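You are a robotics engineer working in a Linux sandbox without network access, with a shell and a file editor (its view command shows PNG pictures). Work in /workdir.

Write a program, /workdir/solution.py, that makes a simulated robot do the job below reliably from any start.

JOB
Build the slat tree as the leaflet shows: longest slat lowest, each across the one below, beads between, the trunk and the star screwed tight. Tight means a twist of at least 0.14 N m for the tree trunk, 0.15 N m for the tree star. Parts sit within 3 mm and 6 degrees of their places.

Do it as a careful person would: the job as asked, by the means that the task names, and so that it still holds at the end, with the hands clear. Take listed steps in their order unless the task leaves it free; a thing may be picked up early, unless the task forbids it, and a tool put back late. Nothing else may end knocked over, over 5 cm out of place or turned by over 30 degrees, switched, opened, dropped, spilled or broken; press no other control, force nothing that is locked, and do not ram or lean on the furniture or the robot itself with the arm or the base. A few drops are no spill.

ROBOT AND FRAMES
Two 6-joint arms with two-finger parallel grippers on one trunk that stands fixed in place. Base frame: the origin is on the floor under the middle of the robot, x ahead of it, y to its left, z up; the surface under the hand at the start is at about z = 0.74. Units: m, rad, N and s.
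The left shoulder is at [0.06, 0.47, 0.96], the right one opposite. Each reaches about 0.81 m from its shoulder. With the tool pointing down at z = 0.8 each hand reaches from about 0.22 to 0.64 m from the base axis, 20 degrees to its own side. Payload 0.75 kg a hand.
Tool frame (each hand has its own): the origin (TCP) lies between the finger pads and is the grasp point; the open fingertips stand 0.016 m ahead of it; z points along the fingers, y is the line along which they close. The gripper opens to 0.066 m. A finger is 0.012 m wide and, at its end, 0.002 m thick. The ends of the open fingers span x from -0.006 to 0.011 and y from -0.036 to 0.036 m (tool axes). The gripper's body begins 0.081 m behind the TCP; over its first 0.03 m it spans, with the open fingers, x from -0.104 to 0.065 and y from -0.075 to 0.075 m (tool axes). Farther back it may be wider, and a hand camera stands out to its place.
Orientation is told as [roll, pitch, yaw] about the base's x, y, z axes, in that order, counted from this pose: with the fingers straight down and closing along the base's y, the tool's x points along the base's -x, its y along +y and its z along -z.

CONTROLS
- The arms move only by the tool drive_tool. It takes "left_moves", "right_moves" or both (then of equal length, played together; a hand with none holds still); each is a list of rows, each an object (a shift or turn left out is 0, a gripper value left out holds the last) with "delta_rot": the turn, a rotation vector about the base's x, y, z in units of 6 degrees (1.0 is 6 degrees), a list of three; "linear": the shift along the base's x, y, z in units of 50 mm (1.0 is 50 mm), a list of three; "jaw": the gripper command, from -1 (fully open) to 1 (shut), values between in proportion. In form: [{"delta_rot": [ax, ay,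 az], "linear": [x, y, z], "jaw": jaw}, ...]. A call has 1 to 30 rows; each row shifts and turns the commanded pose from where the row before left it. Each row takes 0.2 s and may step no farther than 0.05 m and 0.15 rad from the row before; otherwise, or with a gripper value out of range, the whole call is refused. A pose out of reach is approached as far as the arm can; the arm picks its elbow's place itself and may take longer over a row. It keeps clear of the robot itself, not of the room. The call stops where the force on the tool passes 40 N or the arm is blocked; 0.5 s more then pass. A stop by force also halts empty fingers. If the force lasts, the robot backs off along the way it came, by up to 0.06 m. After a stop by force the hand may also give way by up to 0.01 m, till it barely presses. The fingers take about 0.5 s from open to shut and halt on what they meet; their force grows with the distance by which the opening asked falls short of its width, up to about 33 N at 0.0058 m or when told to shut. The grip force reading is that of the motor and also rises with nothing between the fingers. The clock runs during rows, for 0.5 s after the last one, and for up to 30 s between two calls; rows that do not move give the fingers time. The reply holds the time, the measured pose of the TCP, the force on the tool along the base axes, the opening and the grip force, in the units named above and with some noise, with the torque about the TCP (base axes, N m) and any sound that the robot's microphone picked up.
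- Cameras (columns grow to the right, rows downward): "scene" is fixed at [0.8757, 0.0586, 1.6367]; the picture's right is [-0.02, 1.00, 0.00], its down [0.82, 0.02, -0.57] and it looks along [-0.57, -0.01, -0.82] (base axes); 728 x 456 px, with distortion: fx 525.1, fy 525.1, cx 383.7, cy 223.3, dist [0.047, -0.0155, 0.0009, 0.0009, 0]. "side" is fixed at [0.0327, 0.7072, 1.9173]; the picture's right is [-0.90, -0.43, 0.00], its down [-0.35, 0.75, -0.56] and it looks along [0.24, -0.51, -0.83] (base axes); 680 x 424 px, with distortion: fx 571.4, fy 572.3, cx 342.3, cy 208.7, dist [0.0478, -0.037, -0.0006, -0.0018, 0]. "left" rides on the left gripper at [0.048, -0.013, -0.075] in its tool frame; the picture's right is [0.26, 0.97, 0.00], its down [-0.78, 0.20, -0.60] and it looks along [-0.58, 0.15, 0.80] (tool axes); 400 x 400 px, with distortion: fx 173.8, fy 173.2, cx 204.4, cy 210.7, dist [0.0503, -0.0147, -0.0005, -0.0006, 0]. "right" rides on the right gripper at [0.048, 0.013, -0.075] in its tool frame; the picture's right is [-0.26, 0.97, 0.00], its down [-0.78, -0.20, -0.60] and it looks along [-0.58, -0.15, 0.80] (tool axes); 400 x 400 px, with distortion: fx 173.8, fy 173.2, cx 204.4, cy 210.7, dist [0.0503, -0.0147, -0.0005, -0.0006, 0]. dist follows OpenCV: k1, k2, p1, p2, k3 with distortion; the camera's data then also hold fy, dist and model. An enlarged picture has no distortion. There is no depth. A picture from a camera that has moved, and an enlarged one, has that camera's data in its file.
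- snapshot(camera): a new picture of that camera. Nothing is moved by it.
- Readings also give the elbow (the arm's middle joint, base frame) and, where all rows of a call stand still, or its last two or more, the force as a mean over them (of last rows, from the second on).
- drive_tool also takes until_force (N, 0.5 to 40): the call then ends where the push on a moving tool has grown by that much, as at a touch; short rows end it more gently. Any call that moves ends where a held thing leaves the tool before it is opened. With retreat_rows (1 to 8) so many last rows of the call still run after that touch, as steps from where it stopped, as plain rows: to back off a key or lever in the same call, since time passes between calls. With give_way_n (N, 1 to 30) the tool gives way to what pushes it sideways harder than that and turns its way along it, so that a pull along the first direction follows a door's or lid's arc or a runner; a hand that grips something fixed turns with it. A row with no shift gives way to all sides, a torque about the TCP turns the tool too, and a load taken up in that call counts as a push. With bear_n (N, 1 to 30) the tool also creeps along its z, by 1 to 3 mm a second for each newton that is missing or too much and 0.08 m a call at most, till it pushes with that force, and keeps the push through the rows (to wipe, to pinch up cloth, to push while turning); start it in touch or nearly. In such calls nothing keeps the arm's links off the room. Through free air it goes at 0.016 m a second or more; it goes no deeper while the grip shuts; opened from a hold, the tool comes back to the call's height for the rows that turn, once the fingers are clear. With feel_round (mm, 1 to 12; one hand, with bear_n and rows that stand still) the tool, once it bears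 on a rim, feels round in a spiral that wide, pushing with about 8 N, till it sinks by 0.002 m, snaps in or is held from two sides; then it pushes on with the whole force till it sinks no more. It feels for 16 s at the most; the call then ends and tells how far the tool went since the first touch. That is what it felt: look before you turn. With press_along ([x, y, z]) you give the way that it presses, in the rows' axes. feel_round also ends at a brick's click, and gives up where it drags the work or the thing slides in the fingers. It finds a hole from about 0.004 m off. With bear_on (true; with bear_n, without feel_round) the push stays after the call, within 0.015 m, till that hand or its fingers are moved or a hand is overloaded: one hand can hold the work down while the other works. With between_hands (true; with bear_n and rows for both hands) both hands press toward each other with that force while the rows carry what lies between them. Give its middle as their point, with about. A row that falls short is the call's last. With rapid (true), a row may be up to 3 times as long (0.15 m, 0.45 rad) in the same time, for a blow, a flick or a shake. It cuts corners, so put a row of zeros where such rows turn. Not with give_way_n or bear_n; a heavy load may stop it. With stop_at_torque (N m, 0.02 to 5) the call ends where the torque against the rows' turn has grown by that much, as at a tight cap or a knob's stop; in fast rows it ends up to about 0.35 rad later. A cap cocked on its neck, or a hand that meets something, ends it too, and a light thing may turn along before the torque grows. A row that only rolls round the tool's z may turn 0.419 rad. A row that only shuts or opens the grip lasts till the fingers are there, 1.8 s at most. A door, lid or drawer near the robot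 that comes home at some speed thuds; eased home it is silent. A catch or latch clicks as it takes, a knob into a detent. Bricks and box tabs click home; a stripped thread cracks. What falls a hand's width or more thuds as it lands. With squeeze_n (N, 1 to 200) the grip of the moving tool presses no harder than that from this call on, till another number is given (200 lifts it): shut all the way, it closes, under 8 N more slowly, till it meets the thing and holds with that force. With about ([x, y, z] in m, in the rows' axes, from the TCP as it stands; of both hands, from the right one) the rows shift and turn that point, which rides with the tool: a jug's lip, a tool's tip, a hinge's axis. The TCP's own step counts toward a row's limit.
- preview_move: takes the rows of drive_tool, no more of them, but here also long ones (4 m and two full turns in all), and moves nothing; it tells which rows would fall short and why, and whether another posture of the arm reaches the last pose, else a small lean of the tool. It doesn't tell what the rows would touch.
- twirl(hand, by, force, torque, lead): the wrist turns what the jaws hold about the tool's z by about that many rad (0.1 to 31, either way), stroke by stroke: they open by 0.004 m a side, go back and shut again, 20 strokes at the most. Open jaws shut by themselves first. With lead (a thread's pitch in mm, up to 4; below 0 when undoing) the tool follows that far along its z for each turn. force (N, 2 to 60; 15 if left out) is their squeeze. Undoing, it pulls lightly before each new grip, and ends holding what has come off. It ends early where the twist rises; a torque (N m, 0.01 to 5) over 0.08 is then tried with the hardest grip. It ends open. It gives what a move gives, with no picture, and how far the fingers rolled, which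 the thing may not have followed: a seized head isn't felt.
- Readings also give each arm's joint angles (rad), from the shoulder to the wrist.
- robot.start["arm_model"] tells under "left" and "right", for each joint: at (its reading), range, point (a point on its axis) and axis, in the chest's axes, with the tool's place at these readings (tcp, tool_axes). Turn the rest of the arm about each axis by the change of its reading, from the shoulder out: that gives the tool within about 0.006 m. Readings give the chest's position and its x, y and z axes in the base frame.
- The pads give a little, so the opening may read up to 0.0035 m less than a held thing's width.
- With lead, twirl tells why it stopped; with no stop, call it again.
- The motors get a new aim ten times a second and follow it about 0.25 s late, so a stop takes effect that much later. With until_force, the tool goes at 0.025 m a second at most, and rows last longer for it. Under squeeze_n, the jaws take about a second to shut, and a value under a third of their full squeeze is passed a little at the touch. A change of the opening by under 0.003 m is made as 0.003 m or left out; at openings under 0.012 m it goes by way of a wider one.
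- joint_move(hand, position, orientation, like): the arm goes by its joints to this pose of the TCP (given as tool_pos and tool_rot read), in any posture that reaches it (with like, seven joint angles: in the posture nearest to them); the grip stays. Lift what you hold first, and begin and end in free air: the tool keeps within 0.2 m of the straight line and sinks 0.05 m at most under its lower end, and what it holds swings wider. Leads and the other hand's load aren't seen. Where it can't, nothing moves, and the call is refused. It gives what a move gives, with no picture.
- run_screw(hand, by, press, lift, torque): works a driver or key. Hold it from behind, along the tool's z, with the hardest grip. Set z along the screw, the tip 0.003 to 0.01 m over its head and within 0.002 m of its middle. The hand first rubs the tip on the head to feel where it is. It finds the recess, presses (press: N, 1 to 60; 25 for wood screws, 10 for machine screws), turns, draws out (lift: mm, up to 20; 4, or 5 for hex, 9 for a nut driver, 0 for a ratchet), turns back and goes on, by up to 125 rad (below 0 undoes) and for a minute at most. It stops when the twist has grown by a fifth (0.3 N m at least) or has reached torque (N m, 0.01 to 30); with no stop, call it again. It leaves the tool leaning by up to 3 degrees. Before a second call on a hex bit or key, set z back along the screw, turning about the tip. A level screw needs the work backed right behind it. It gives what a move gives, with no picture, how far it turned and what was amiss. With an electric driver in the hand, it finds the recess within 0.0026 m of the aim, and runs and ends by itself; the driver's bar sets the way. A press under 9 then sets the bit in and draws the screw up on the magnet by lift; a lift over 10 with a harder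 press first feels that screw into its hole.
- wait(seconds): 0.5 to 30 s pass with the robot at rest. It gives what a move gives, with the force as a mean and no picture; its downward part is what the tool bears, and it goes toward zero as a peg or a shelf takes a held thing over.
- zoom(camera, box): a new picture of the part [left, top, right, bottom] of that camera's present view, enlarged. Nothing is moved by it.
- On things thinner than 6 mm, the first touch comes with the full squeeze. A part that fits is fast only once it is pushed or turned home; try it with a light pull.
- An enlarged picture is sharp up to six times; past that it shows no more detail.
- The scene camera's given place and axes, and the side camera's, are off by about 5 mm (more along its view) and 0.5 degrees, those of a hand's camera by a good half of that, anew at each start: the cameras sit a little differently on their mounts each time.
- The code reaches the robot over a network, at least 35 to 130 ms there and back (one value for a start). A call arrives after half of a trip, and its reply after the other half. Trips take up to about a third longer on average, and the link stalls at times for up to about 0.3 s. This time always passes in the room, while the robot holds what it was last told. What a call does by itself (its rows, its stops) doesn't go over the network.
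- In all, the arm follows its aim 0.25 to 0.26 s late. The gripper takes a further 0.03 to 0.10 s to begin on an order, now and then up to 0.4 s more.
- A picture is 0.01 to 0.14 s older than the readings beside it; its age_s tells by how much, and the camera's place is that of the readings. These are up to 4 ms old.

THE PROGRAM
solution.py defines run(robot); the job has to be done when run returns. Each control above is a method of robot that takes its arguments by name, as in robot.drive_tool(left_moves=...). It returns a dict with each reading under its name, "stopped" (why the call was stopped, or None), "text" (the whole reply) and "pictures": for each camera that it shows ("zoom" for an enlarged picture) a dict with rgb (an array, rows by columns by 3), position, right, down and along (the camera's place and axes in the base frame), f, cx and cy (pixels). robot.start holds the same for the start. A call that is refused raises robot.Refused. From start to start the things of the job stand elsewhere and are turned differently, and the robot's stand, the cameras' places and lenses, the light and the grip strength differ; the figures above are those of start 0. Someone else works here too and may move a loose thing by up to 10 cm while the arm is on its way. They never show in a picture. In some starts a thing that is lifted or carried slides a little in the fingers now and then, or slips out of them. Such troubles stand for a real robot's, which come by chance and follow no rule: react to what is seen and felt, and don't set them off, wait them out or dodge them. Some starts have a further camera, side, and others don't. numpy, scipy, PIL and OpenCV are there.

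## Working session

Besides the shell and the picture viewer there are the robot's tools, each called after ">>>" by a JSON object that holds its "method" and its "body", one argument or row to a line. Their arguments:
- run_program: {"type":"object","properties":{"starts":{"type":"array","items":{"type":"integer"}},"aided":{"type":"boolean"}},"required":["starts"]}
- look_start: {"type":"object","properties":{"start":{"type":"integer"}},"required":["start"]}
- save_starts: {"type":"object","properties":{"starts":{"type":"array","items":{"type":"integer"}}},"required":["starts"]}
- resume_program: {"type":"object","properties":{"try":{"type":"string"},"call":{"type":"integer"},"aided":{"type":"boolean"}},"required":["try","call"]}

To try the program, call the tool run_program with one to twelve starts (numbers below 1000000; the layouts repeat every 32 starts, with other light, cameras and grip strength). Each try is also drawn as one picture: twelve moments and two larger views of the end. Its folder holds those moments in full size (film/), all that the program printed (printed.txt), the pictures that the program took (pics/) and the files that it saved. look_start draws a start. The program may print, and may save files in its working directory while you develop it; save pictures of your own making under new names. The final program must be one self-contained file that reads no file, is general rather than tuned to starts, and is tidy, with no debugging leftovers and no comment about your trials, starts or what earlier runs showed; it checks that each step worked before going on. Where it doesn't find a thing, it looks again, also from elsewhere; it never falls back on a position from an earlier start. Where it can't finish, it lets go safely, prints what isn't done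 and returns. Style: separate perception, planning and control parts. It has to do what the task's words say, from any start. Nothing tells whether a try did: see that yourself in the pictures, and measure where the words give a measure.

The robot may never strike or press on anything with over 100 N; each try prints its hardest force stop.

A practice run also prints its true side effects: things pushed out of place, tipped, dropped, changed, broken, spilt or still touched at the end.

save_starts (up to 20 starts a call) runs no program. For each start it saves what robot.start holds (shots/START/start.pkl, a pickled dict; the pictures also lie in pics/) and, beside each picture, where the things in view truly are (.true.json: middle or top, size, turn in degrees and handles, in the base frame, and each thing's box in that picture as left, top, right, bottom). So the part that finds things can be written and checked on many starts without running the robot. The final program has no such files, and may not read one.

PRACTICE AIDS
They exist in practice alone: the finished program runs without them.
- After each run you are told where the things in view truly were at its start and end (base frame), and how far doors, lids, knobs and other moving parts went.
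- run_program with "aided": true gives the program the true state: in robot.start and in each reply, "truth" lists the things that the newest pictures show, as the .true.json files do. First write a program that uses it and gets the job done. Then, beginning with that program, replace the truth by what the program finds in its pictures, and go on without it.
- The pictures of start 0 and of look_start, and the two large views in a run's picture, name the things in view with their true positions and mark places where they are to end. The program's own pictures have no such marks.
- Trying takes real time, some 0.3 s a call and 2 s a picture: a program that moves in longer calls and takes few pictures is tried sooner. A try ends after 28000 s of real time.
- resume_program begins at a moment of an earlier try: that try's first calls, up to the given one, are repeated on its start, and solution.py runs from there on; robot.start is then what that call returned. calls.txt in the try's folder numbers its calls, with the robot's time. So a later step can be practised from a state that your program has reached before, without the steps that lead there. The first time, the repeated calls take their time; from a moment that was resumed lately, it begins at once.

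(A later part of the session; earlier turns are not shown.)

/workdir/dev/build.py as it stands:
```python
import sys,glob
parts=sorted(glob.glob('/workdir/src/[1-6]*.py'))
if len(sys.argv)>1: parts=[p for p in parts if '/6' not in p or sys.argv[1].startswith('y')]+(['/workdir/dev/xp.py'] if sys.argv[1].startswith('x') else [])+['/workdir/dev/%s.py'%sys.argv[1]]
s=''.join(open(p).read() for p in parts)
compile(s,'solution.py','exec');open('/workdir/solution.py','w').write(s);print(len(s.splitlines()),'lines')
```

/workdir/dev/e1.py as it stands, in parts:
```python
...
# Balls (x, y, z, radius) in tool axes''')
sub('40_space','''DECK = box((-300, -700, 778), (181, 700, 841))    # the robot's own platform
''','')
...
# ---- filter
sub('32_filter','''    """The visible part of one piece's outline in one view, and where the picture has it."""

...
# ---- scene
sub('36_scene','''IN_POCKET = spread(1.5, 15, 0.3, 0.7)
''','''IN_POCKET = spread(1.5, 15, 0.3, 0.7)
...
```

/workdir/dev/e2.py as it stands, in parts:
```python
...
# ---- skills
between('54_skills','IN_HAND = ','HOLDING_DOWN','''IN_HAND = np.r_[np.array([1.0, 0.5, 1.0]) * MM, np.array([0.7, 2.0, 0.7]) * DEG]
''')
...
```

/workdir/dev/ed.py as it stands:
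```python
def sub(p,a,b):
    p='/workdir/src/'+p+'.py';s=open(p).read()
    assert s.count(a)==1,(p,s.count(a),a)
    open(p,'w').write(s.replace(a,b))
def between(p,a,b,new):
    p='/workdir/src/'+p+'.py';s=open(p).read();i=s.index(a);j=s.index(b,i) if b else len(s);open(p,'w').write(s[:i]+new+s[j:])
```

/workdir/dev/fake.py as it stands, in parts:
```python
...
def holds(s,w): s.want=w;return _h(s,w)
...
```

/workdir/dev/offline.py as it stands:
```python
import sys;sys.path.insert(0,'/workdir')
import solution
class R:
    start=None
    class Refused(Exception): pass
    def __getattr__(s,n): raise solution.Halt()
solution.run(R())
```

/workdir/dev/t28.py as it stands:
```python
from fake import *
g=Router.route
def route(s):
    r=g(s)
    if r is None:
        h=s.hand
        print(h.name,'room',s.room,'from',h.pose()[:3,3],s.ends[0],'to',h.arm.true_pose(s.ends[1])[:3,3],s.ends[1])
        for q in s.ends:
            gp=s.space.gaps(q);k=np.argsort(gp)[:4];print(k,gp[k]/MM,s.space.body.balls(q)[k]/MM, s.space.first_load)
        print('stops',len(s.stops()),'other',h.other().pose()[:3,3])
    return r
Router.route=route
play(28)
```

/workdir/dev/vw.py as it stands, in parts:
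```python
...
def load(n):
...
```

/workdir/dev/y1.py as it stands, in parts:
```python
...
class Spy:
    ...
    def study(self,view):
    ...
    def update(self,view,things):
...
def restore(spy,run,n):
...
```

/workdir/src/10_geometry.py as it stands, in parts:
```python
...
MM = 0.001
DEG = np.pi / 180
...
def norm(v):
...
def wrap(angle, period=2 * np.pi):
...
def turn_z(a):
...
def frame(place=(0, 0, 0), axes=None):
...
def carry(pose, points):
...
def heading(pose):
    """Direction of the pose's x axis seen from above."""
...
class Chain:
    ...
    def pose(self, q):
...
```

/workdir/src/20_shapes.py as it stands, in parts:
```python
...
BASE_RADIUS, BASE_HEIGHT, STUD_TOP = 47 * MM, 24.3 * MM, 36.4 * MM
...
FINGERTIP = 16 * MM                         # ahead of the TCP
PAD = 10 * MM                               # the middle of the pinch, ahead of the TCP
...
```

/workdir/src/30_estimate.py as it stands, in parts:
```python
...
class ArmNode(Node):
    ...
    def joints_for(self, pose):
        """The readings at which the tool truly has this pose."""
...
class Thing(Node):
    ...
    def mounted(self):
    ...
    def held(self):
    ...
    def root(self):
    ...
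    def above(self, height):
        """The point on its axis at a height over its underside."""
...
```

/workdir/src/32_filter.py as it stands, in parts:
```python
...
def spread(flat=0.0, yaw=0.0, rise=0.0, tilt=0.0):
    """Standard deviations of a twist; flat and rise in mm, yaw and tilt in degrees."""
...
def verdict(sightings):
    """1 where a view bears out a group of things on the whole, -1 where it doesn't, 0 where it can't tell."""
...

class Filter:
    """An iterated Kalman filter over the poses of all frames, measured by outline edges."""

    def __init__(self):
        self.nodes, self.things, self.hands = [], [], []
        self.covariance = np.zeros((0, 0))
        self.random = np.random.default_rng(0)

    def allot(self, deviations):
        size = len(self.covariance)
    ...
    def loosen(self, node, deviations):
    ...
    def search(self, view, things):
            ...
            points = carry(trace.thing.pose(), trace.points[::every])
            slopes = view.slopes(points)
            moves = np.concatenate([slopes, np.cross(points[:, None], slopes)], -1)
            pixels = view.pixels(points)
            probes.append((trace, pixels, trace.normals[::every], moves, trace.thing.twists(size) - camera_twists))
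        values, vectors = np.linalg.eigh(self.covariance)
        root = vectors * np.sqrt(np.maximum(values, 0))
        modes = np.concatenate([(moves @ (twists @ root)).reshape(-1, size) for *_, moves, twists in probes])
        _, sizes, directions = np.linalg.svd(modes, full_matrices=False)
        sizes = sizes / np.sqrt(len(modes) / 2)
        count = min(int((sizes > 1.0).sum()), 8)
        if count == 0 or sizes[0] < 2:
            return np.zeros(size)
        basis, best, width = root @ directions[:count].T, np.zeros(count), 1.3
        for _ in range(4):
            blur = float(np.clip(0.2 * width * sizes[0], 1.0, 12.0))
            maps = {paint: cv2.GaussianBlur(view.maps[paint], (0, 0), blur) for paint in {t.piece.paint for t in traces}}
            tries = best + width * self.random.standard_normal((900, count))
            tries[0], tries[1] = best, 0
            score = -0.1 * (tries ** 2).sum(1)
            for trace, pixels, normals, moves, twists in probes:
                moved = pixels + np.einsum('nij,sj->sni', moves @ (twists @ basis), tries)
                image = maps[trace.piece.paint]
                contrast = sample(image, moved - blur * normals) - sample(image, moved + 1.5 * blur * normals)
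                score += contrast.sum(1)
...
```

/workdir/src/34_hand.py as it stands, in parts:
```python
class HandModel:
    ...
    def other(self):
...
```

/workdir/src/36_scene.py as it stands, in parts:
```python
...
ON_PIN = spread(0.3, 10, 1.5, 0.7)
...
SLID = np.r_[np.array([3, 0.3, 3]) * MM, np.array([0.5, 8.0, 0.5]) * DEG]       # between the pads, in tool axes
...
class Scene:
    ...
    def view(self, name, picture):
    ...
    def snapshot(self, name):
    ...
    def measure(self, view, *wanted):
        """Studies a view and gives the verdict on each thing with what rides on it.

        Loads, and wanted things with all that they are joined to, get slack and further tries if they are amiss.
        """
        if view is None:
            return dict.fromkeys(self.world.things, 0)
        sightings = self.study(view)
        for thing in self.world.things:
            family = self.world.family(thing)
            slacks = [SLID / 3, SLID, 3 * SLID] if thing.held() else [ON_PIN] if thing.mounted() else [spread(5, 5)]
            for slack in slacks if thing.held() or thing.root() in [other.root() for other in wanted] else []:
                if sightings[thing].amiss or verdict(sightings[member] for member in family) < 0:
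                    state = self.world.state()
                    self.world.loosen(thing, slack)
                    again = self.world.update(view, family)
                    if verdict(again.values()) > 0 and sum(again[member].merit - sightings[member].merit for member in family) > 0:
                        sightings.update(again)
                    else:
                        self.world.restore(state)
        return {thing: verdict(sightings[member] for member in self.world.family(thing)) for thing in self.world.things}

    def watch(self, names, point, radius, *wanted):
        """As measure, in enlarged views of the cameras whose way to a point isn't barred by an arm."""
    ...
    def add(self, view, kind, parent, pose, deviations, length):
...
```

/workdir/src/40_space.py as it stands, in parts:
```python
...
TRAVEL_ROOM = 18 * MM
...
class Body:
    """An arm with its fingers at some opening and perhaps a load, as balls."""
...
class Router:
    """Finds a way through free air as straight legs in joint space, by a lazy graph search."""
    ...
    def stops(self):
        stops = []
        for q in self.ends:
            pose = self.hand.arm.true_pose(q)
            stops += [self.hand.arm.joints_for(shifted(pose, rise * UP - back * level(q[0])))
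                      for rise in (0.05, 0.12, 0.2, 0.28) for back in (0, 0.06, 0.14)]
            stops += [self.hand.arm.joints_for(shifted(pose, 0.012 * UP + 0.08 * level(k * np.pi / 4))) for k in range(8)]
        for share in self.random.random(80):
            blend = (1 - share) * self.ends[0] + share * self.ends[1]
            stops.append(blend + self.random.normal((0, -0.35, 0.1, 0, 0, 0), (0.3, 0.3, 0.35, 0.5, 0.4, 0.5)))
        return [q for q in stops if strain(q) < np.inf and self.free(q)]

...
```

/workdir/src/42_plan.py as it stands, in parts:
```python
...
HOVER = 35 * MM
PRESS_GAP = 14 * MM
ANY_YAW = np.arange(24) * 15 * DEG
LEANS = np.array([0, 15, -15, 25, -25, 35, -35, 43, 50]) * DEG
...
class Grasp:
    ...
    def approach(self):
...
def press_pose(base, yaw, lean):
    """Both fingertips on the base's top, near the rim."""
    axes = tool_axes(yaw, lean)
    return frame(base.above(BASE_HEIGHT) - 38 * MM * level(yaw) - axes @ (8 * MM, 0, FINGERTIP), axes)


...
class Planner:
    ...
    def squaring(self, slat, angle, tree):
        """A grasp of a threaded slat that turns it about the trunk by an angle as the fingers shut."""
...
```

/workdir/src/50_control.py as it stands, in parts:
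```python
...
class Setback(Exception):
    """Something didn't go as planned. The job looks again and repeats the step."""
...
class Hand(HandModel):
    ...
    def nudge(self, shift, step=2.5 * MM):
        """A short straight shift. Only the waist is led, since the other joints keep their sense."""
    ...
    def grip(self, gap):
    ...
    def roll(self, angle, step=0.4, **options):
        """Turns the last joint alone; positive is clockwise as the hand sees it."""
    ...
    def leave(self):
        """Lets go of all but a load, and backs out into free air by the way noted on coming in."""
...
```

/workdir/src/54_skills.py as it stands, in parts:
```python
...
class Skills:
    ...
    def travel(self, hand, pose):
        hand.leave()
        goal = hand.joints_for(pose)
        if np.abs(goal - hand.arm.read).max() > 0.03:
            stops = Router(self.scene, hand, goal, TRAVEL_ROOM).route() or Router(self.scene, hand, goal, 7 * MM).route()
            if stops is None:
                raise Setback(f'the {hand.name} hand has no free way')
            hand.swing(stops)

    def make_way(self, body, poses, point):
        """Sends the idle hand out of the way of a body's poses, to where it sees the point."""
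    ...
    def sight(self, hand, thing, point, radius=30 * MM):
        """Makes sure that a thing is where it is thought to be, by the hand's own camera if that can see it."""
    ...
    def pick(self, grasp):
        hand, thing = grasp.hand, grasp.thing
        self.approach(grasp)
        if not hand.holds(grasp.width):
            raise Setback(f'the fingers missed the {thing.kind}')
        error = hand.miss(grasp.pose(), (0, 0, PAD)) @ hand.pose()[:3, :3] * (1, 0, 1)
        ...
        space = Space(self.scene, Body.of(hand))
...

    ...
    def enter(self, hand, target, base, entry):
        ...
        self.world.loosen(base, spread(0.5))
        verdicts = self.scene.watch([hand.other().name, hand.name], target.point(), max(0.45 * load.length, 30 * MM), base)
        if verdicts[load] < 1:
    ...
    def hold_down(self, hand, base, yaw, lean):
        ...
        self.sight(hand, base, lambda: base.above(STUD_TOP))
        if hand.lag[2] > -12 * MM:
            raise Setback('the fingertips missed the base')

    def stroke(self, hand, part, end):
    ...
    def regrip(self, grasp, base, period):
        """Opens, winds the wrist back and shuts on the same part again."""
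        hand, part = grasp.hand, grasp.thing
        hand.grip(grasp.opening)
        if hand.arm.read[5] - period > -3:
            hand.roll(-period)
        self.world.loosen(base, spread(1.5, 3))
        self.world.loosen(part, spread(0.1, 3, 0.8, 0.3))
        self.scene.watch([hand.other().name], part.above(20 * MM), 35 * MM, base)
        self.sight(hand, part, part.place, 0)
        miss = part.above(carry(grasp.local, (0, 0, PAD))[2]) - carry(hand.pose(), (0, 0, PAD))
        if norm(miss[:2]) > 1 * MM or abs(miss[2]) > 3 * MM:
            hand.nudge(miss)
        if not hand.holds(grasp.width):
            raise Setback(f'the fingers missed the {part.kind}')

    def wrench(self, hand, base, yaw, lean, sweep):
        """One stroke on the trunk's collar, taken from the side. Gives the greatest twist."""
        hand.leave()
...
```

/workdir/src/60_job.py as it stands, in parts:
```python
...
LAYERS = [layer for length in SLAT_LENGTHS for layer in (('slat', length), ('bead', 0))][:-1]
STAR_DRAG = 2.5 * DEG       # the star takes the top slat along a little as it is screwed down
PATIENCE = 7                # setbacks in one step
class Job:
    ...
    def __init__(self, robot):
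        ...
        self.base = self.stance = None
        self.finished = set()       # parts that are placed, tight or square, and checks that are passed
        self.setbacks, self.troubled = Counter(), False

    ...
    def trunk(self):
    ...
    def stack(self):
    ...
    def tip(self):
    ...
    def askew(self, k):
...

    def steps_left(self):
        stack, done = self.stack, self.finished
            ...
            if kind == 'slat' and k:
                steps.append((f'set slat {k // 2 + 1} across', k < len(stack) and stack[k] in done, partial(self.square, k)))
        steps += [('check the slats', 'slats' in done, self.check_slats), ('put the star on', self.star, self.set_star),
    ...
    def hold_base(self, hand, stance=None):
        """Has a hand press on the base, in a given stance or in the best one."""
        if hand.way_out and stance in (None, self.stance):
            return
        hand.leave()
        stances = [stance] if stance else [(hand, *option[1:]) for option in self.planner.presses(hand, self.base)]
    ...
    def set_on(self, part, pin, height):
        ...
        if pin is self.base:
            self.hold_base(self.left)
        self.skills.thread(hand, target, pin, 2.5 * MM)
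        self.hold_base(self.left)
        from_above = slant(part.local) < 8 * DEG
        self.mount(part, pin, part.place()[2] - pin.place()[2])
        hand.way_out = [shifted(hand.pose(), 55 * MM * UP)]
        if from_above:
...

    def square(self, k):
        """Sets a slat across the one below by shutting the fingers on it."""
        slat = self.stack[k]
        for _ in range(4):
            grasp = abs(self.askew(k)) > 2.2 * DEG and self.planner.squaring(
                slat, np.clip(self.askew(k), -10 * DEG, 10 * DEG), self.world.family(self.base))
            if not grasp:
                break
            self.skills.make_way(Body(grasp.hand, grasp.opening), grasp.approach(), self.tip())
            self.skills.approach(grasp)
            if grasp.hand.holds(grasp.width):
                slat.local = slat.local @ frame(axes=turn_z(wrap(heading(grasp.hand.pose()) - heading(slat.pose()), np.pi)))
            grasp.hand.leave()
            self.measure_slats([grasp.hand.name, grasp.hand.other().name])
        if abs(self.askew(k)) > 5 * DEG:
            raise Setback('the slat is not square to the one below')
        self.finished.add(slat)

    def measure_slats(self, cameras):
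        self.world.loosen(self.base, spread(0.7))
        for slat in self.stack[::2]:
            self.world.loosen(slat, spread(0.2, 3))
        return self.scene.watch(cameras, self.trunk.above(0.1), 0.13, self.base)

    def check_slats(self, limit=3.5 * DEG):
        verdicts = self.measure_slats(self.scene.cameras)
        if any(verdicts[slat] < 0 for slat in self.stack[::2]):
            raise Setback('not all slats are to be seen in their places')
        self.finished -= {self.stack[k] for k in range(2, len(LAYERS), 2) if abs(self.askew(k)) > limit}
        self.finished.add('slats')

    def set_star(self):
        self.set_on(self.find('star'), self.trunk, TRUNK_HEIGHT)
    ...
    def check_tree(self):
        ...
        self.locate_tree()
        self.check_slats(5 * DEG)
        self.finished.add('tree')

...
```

```bash
cd /workdir/dev; cp -r ../src src_bak3; cat > e3.py <<'E'
from ed import *
sub('32_filter',"""        _, sizes, directions = np.linalg.svd(modes, full_matrices=False)
        sizes = sizes / np.sqrt(len(modes) / 2)
        count = min(int((sizes > 1.0).sum()), 8)
        if count == 0 or sizes[0] < 2:
            return np.zeros(size)
        basis, best, width = root @ directions[:count].T, np.zeros(count), 1.3
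        for _ in range(4):
            blur = float(np.clip(0.2 * width * sizes[0], 1.0, 12.0))
""","""        variances, directions = np.linalg.eigh(2 * modes.T @ modes / len(modes))      # in pixels squared
        count = min(int((variances > 1).sum()), 8)
        if variances[-1] < 4:
            return np.zeros(size)
        basis, best, width = root @ directions[:, -count:], np.zeros(count), 1.3
        for _ in range(4):
            blur = float(np.clip(0.2 * width * np.sqrt(variances[-1]), 1.0, 12.0))
""")
sub('32_filter',"""class Filter:
""","""def convincing(before, after):
    \"\"\"Whether a fit with more slack is so good that a group of things must have moved. Glare can feign less.\"\"\"
    share = sum(sighting.points * sighting.share for sighting in after) / max(1, sum(sighting.points for sighting in after))
    gain = sum(sighting.merit for sighting in after) - sum(sighting.merit for sighting in before)
    return verdict(after) > 0 and gain > 0 and share > (0.8 if verdict(before) > 0 else 0.7)


class Filter:
""")
between('36_scene',"        Loads, and wanted things with all","        return {thing: verdict(sightings[member]","""        The camera's own hand's load, and wanted things with all that they are joined to, get slack if they are amiss.
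        \"\"\"
        if view is None:
            return dict.fromkeys(self.world.things, 0)
        sightings, roots = self.study(view), [thing.root() for thing in wanted]
        for thing in self.world.things:
            family = self.world.family(thing)
            slacks = [SLID / 3, SLID, 3 * SLID] if thing.held() else [ON_PIN] if thing.mounted() else [spread(5, 5)]
            for slack in slacks if thing.root() in roots or (thing.held() and thing.parent is view.camera.parent) else []:
                before = [sightings[member] for member in family]
                if sightings[thing].amiss or verdict(before) < 0:
                    state = self.world.state()
                    self.world.loosen(thing, slack)
                    again = self.world.update(view, family)
                    if convincing(before, again.values()):
                        sightings.update(again)
                    else:
                        self.world.restore(state)
""")
sub('54_skills',"verdicts = self.scene.watch([hand.other().name, hand.name], target.point()","verdicts = self.scene.watch([hand.name, hand.other().name], target.point()")
E
python e3.py; cd ..; python dev/build.py y1; mkdir -p /tmp/r; cd /tmp/r; echo "STOP='set the base';REPLAY=('24.44',8)" > /workdir/dev/opt.py; python /workdir/dev/offline.py | tail; : > /workdir/dev/opt.py; tail -5 trace.txt
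```

```text
2623 lines
halted
calls 8 sim 10 real 5 cpu 9
   5    10   . scz 5.4mm 0.2deg ho9 ba9 sl8 sl8 SL2 be9 be9 be9 be9 tr9 be9 0.8s
   6    10   . scz 0.5mm 0.1deg ho9 ba9 sl9 sl9 sl9 sl9 sl9 sl9 be9 be9 tr9 0.5s
   7    10   . scz 0.8mm 0.0deg ho9 ba9 sl9 sl9 sl8 sl9 sl8 sl9 be9 be9 be9 be9 st9 tr9 be9 0.6s
   7    10   -- live from here
   8    10   . scz 1.1mm 0.1deg ba9 sl9 sl9 sl8 sl9 sl9 sl9 tr9 0.5s
```

```bash
cd /workdir/dev; cat > e4.py <<'E'
from ed import *
sub('40_space',"""for k in range(8)]
""","""for k in range(8)]
            stops += [self.hand.arm.joints_for(frame(pose[:3, 3] + shift, turn_z(yaw) @ pose[:3, :3]))
                      for *shift, yaw in self.random.normal((0, 0, 0.05, 0), (0.05, 0.07, 0.04, 0.4), (40, 4))]
""")
between('54_skills','''        """Opens, winds the wrist back and shuts on the same part again."""''',"        if not hand.holds(grasp.width):\n            raise Setback(f'the fingers missed the {part.kind}')",'''        """Opens, winds the wrist back and shuts on the same part again.

        The hand doesn't follow small shifts of the part: staying put draws it back, following would walk the base away.
        """
        hand, part = grasp.hand, grasp.thing
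        hand.grip(grasp.opening)
        self.world.loosen(base, spread(1.5, 3))
        self.world.loosen(part, spread(0.1, 3, 0.8, 0.3))
        self.scene.measure(self.scene.snapshot(hand.name), base)
        if hand.arm.read[5] - period > -3:
            hand.roll(-period)
        self.sight(hand, part, part.place, 0)
        miss = part.above(carry(grasp.local, (0, 0, PAD))[2]) - carry(hand.pose(), (0, 0, PAD))
        miss[:2] *= max(0.0, 1 - 2.5 * MM / (norm(miss[:2]) + 1e-9))
        if norm(miss[:2]) > 0.7 * MM or abs(miss[2]) > 3 * MM:
            hand.nudge(miss)
''')
sub('54_skills',"""        if hand.lag[2] > -12 * MM:
            raise Setback('the fingertips missed the base')
""","""        self.check_hold(hand, base)

    @staticmethod
    def check_hold(hand, base):
        tips = carry(hand.pose(), PRESSING_TIPS) - base.above(BASE_HEIGHT)
        if abs(tips[2]) > 6 * MM or not 18 * MM < norm(tips[:2]) < 42 * MM:
            raise Setback('the fingertips are not on the base')
""")
sub('42_plan',"PRESS_GAP = 14 * MM\n","PRESS_GAP, PRESSING_TIPS = 14 * MM, (8 * MM, 0, FINGERTIP)\n")
sub('42_plan',"axes @ (8 * MM, 0, FINGERTIP)","axes @ PRESSING_TIPS")
sub('60_job',"""        if hand.way_out and stance in (None, self.stance):
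            return
""","""        if hand.way_out and stance in (None, self.stance):
            return self.skills.check_hold(hand, self.base)
""")
sub('60_job',"""        self.hold_base(self.left)
        if grasp.hand.way_out:
            grasp.hand.opening = grasp.opening
            self.skills.regrip(grasp, self.base, period)
""","""        self.hold_base(self.left)
        if grasp.hand.way_out:
            grasp.hand.opening = grasp.opening
            self.skills.regrip(grasp, self.base, period)
            self.skills.check_hold(self.left, self.base)
""")
sub('60_job',"STAR_DRAG = 2.5 * DEG","STAR_DRAG = 2.0 * DEG")
sub('60_job',"# parts that are placed, tight or square, and checks that are passed","# parts that are placed or tight, and checks that are passed")
sub('60_job',"self.setbacks, self.troubled = Counter(), False","self.setbacks, self.squarings, self.troubled = Counter(), Counter(), False")
sub('60_job',"""    def steps_left(self):""",'''    def needs_squaring(self, k):
        """The more often a slat has been set, the more leeway it gets. Under the star it cannot be reached."""
        leeway = (2.4 + 0.5 * self.squarings[k]) * DEG
        return not self.star and not any(hand.load() for hand in self.hands) and self.squarings[k] < 7 and abs(self.askew(k)) > leeway

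    def steps_left(self):''')
sub('60_job',"k < len(stack) and stack[k] in done, partial(self.square, k)","k < len(stack) and not self.needs_squaring(k), partial(self.square, k)")
between('60_job',"    def square(self, k):","    def set_star(self):",'''    def square(self, k):
        """Sets a slat across the one below by shutting the fingers on it. What lies on it may turn along."""
        slat = self.stack[k]
        self.measure_slats()
        grasp = self.needs_squaring(k) and self.planner.squaring(
            slat, np.clip(self.askew(k), -10 * DEG, 10 * DEG), self.world.family(self.base))
        self.squarings[k] += 1 if grasp is not False else 0.2
        if grasp:
            self.skills.make_way(Body(grasp.hand, grasp.opening), grasp.approach(), self.tip())
            self.skills.approach(grasp)
            if grasp.hand.holds(grasp.width):
                turned = frame(axes=turn_z(wrap(heading(grasp.hand.pose()) - heading(slat.pose()), np.pi)))
                for part in self.stack[k:]:
                    part.local = part.local @ turned
            grasp.hand.leave()
            self.measure_slats()

    def measure_slats(self):
        self.world.loosen(self.base, spread(0.7))
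        for slat in self.stack[::2]:
            self.world.loosen(slat, spread(0.2, 3))
        return self.scene.watch(self.scene.cameras, self.trunk.above(0.1), 0.13, self.base)

    def check_slats(self):
        verdicts = self.measure_slats()
        if any(verdicts[slat] < 0 for slat in self.stack[::2]):
            raise Setback('not all slats are to be seen in their places')
        self.finished.add('slats')

''')
sub('60_job',"""        self.check_slats(5 * DEG)
""","""        self.check_slats()
        if any(abs(self.askew(k)) > 6 * DEG for k in range(2, len(LAYERS), 2)):
            raise Setback('a slat is not square to the others')
""")
E
python e4.py; OMP_NUM_THREADS=1 python t28.py 2>&1 | tail -5;  OMP_NUM_THREADS=1 python fake.py 0,28,28
```

```text
 [348.88 -23.4  990.3   12.  ]
 [345.52 -36.38 990.3    3.  ]] 63
stops 60 other [0.33 0.19 0.96]
The tree is built.
28 9s baR0 (0.35,-0.05) trR0 hold[l -28 56] col[63 56 36] 190L25 beR0 165L43~ beR0 140R0 VIANone beR0 115L50 beR0 90L25 beR-15 65L43 stR0 hold[l -20 56]
The tree is built.
0 9s beR0 (0.41,-0.19) baR15 (0.34,-0.04) trR25 hold[l -23 56] col[63 56 36] 190L25 beR0 165L35 beL25 140L-25 beR0 115L35 beR0 90L25 beR-15 65L-35 stR0 hold[l -15 56]
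The tree is built.
28 9s baR0 (0.35,-0.05) trR0 hold[l -28 56] col[63 56 36] 190L25 beR0 165L43~ beR0 140R0 VIANone beR0 115L50 beR0 90L25 beR-15 65L43 stR0 hold[l -20 56]
The tree is built.
28 9s baR0 (0.35,-0.05) trR0 hold[l -28 56] col[63 56 36] 190L25 beR0 165L43~ beR0 140R0 VIANone beR0 115L50 beR0 90L25 beR-15 65L43 stR0 hold[l -20 56]
```

```bash
cd /workdir/dev; cat > e5.py <<'E'
from ed import *
sub('60_job',"""        grasp = self.needs_squaring(k) and self.planner.squaring(
            slat, np.clip(self.askew(k), -10 * DEG, 10 * DEG), self.world.family(self.base))
        self.squarings[k] += 1 if grasp is not False else 0.2
""","""        if not self.needs_squaring(k):
            return
        self.squarings[k] += 1
        grasp = self.planner.squaring(slat, np.clip(self.askew(k), -10 * DEG, 10 * DEG), self.world.family(self.base))
""")
sub('54_skills',"""            stops = Router(self.scene, hand, goal, TRAVEL_ROOM).route() or Router(self.scene, hand, goal, 7 * MM).route()
""","""            routes = (Router(self.scene, hand, goal, room).route() for room in (TRAVEL_ROOM, 12 * MM, 7 * MM))
            stops = next(filter(None, routes), None)
""")
E
python e5.py; OMP_NUM_THREADS=1 python fake.py 28; cd ..; python dev/build.py y1; cat dev/opt.py
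```

```text
The tree is built.
28 9s baR0 (0.35,-0.05) trR0 hold[l -28 56] col[63 56 36] 190L25 beR0 165L43~ beR0 140R0 VIANone beR0 115L50 beR0 90L25 beR-15 65L43 stR0 hold[l -20 56]
2642 lines
```

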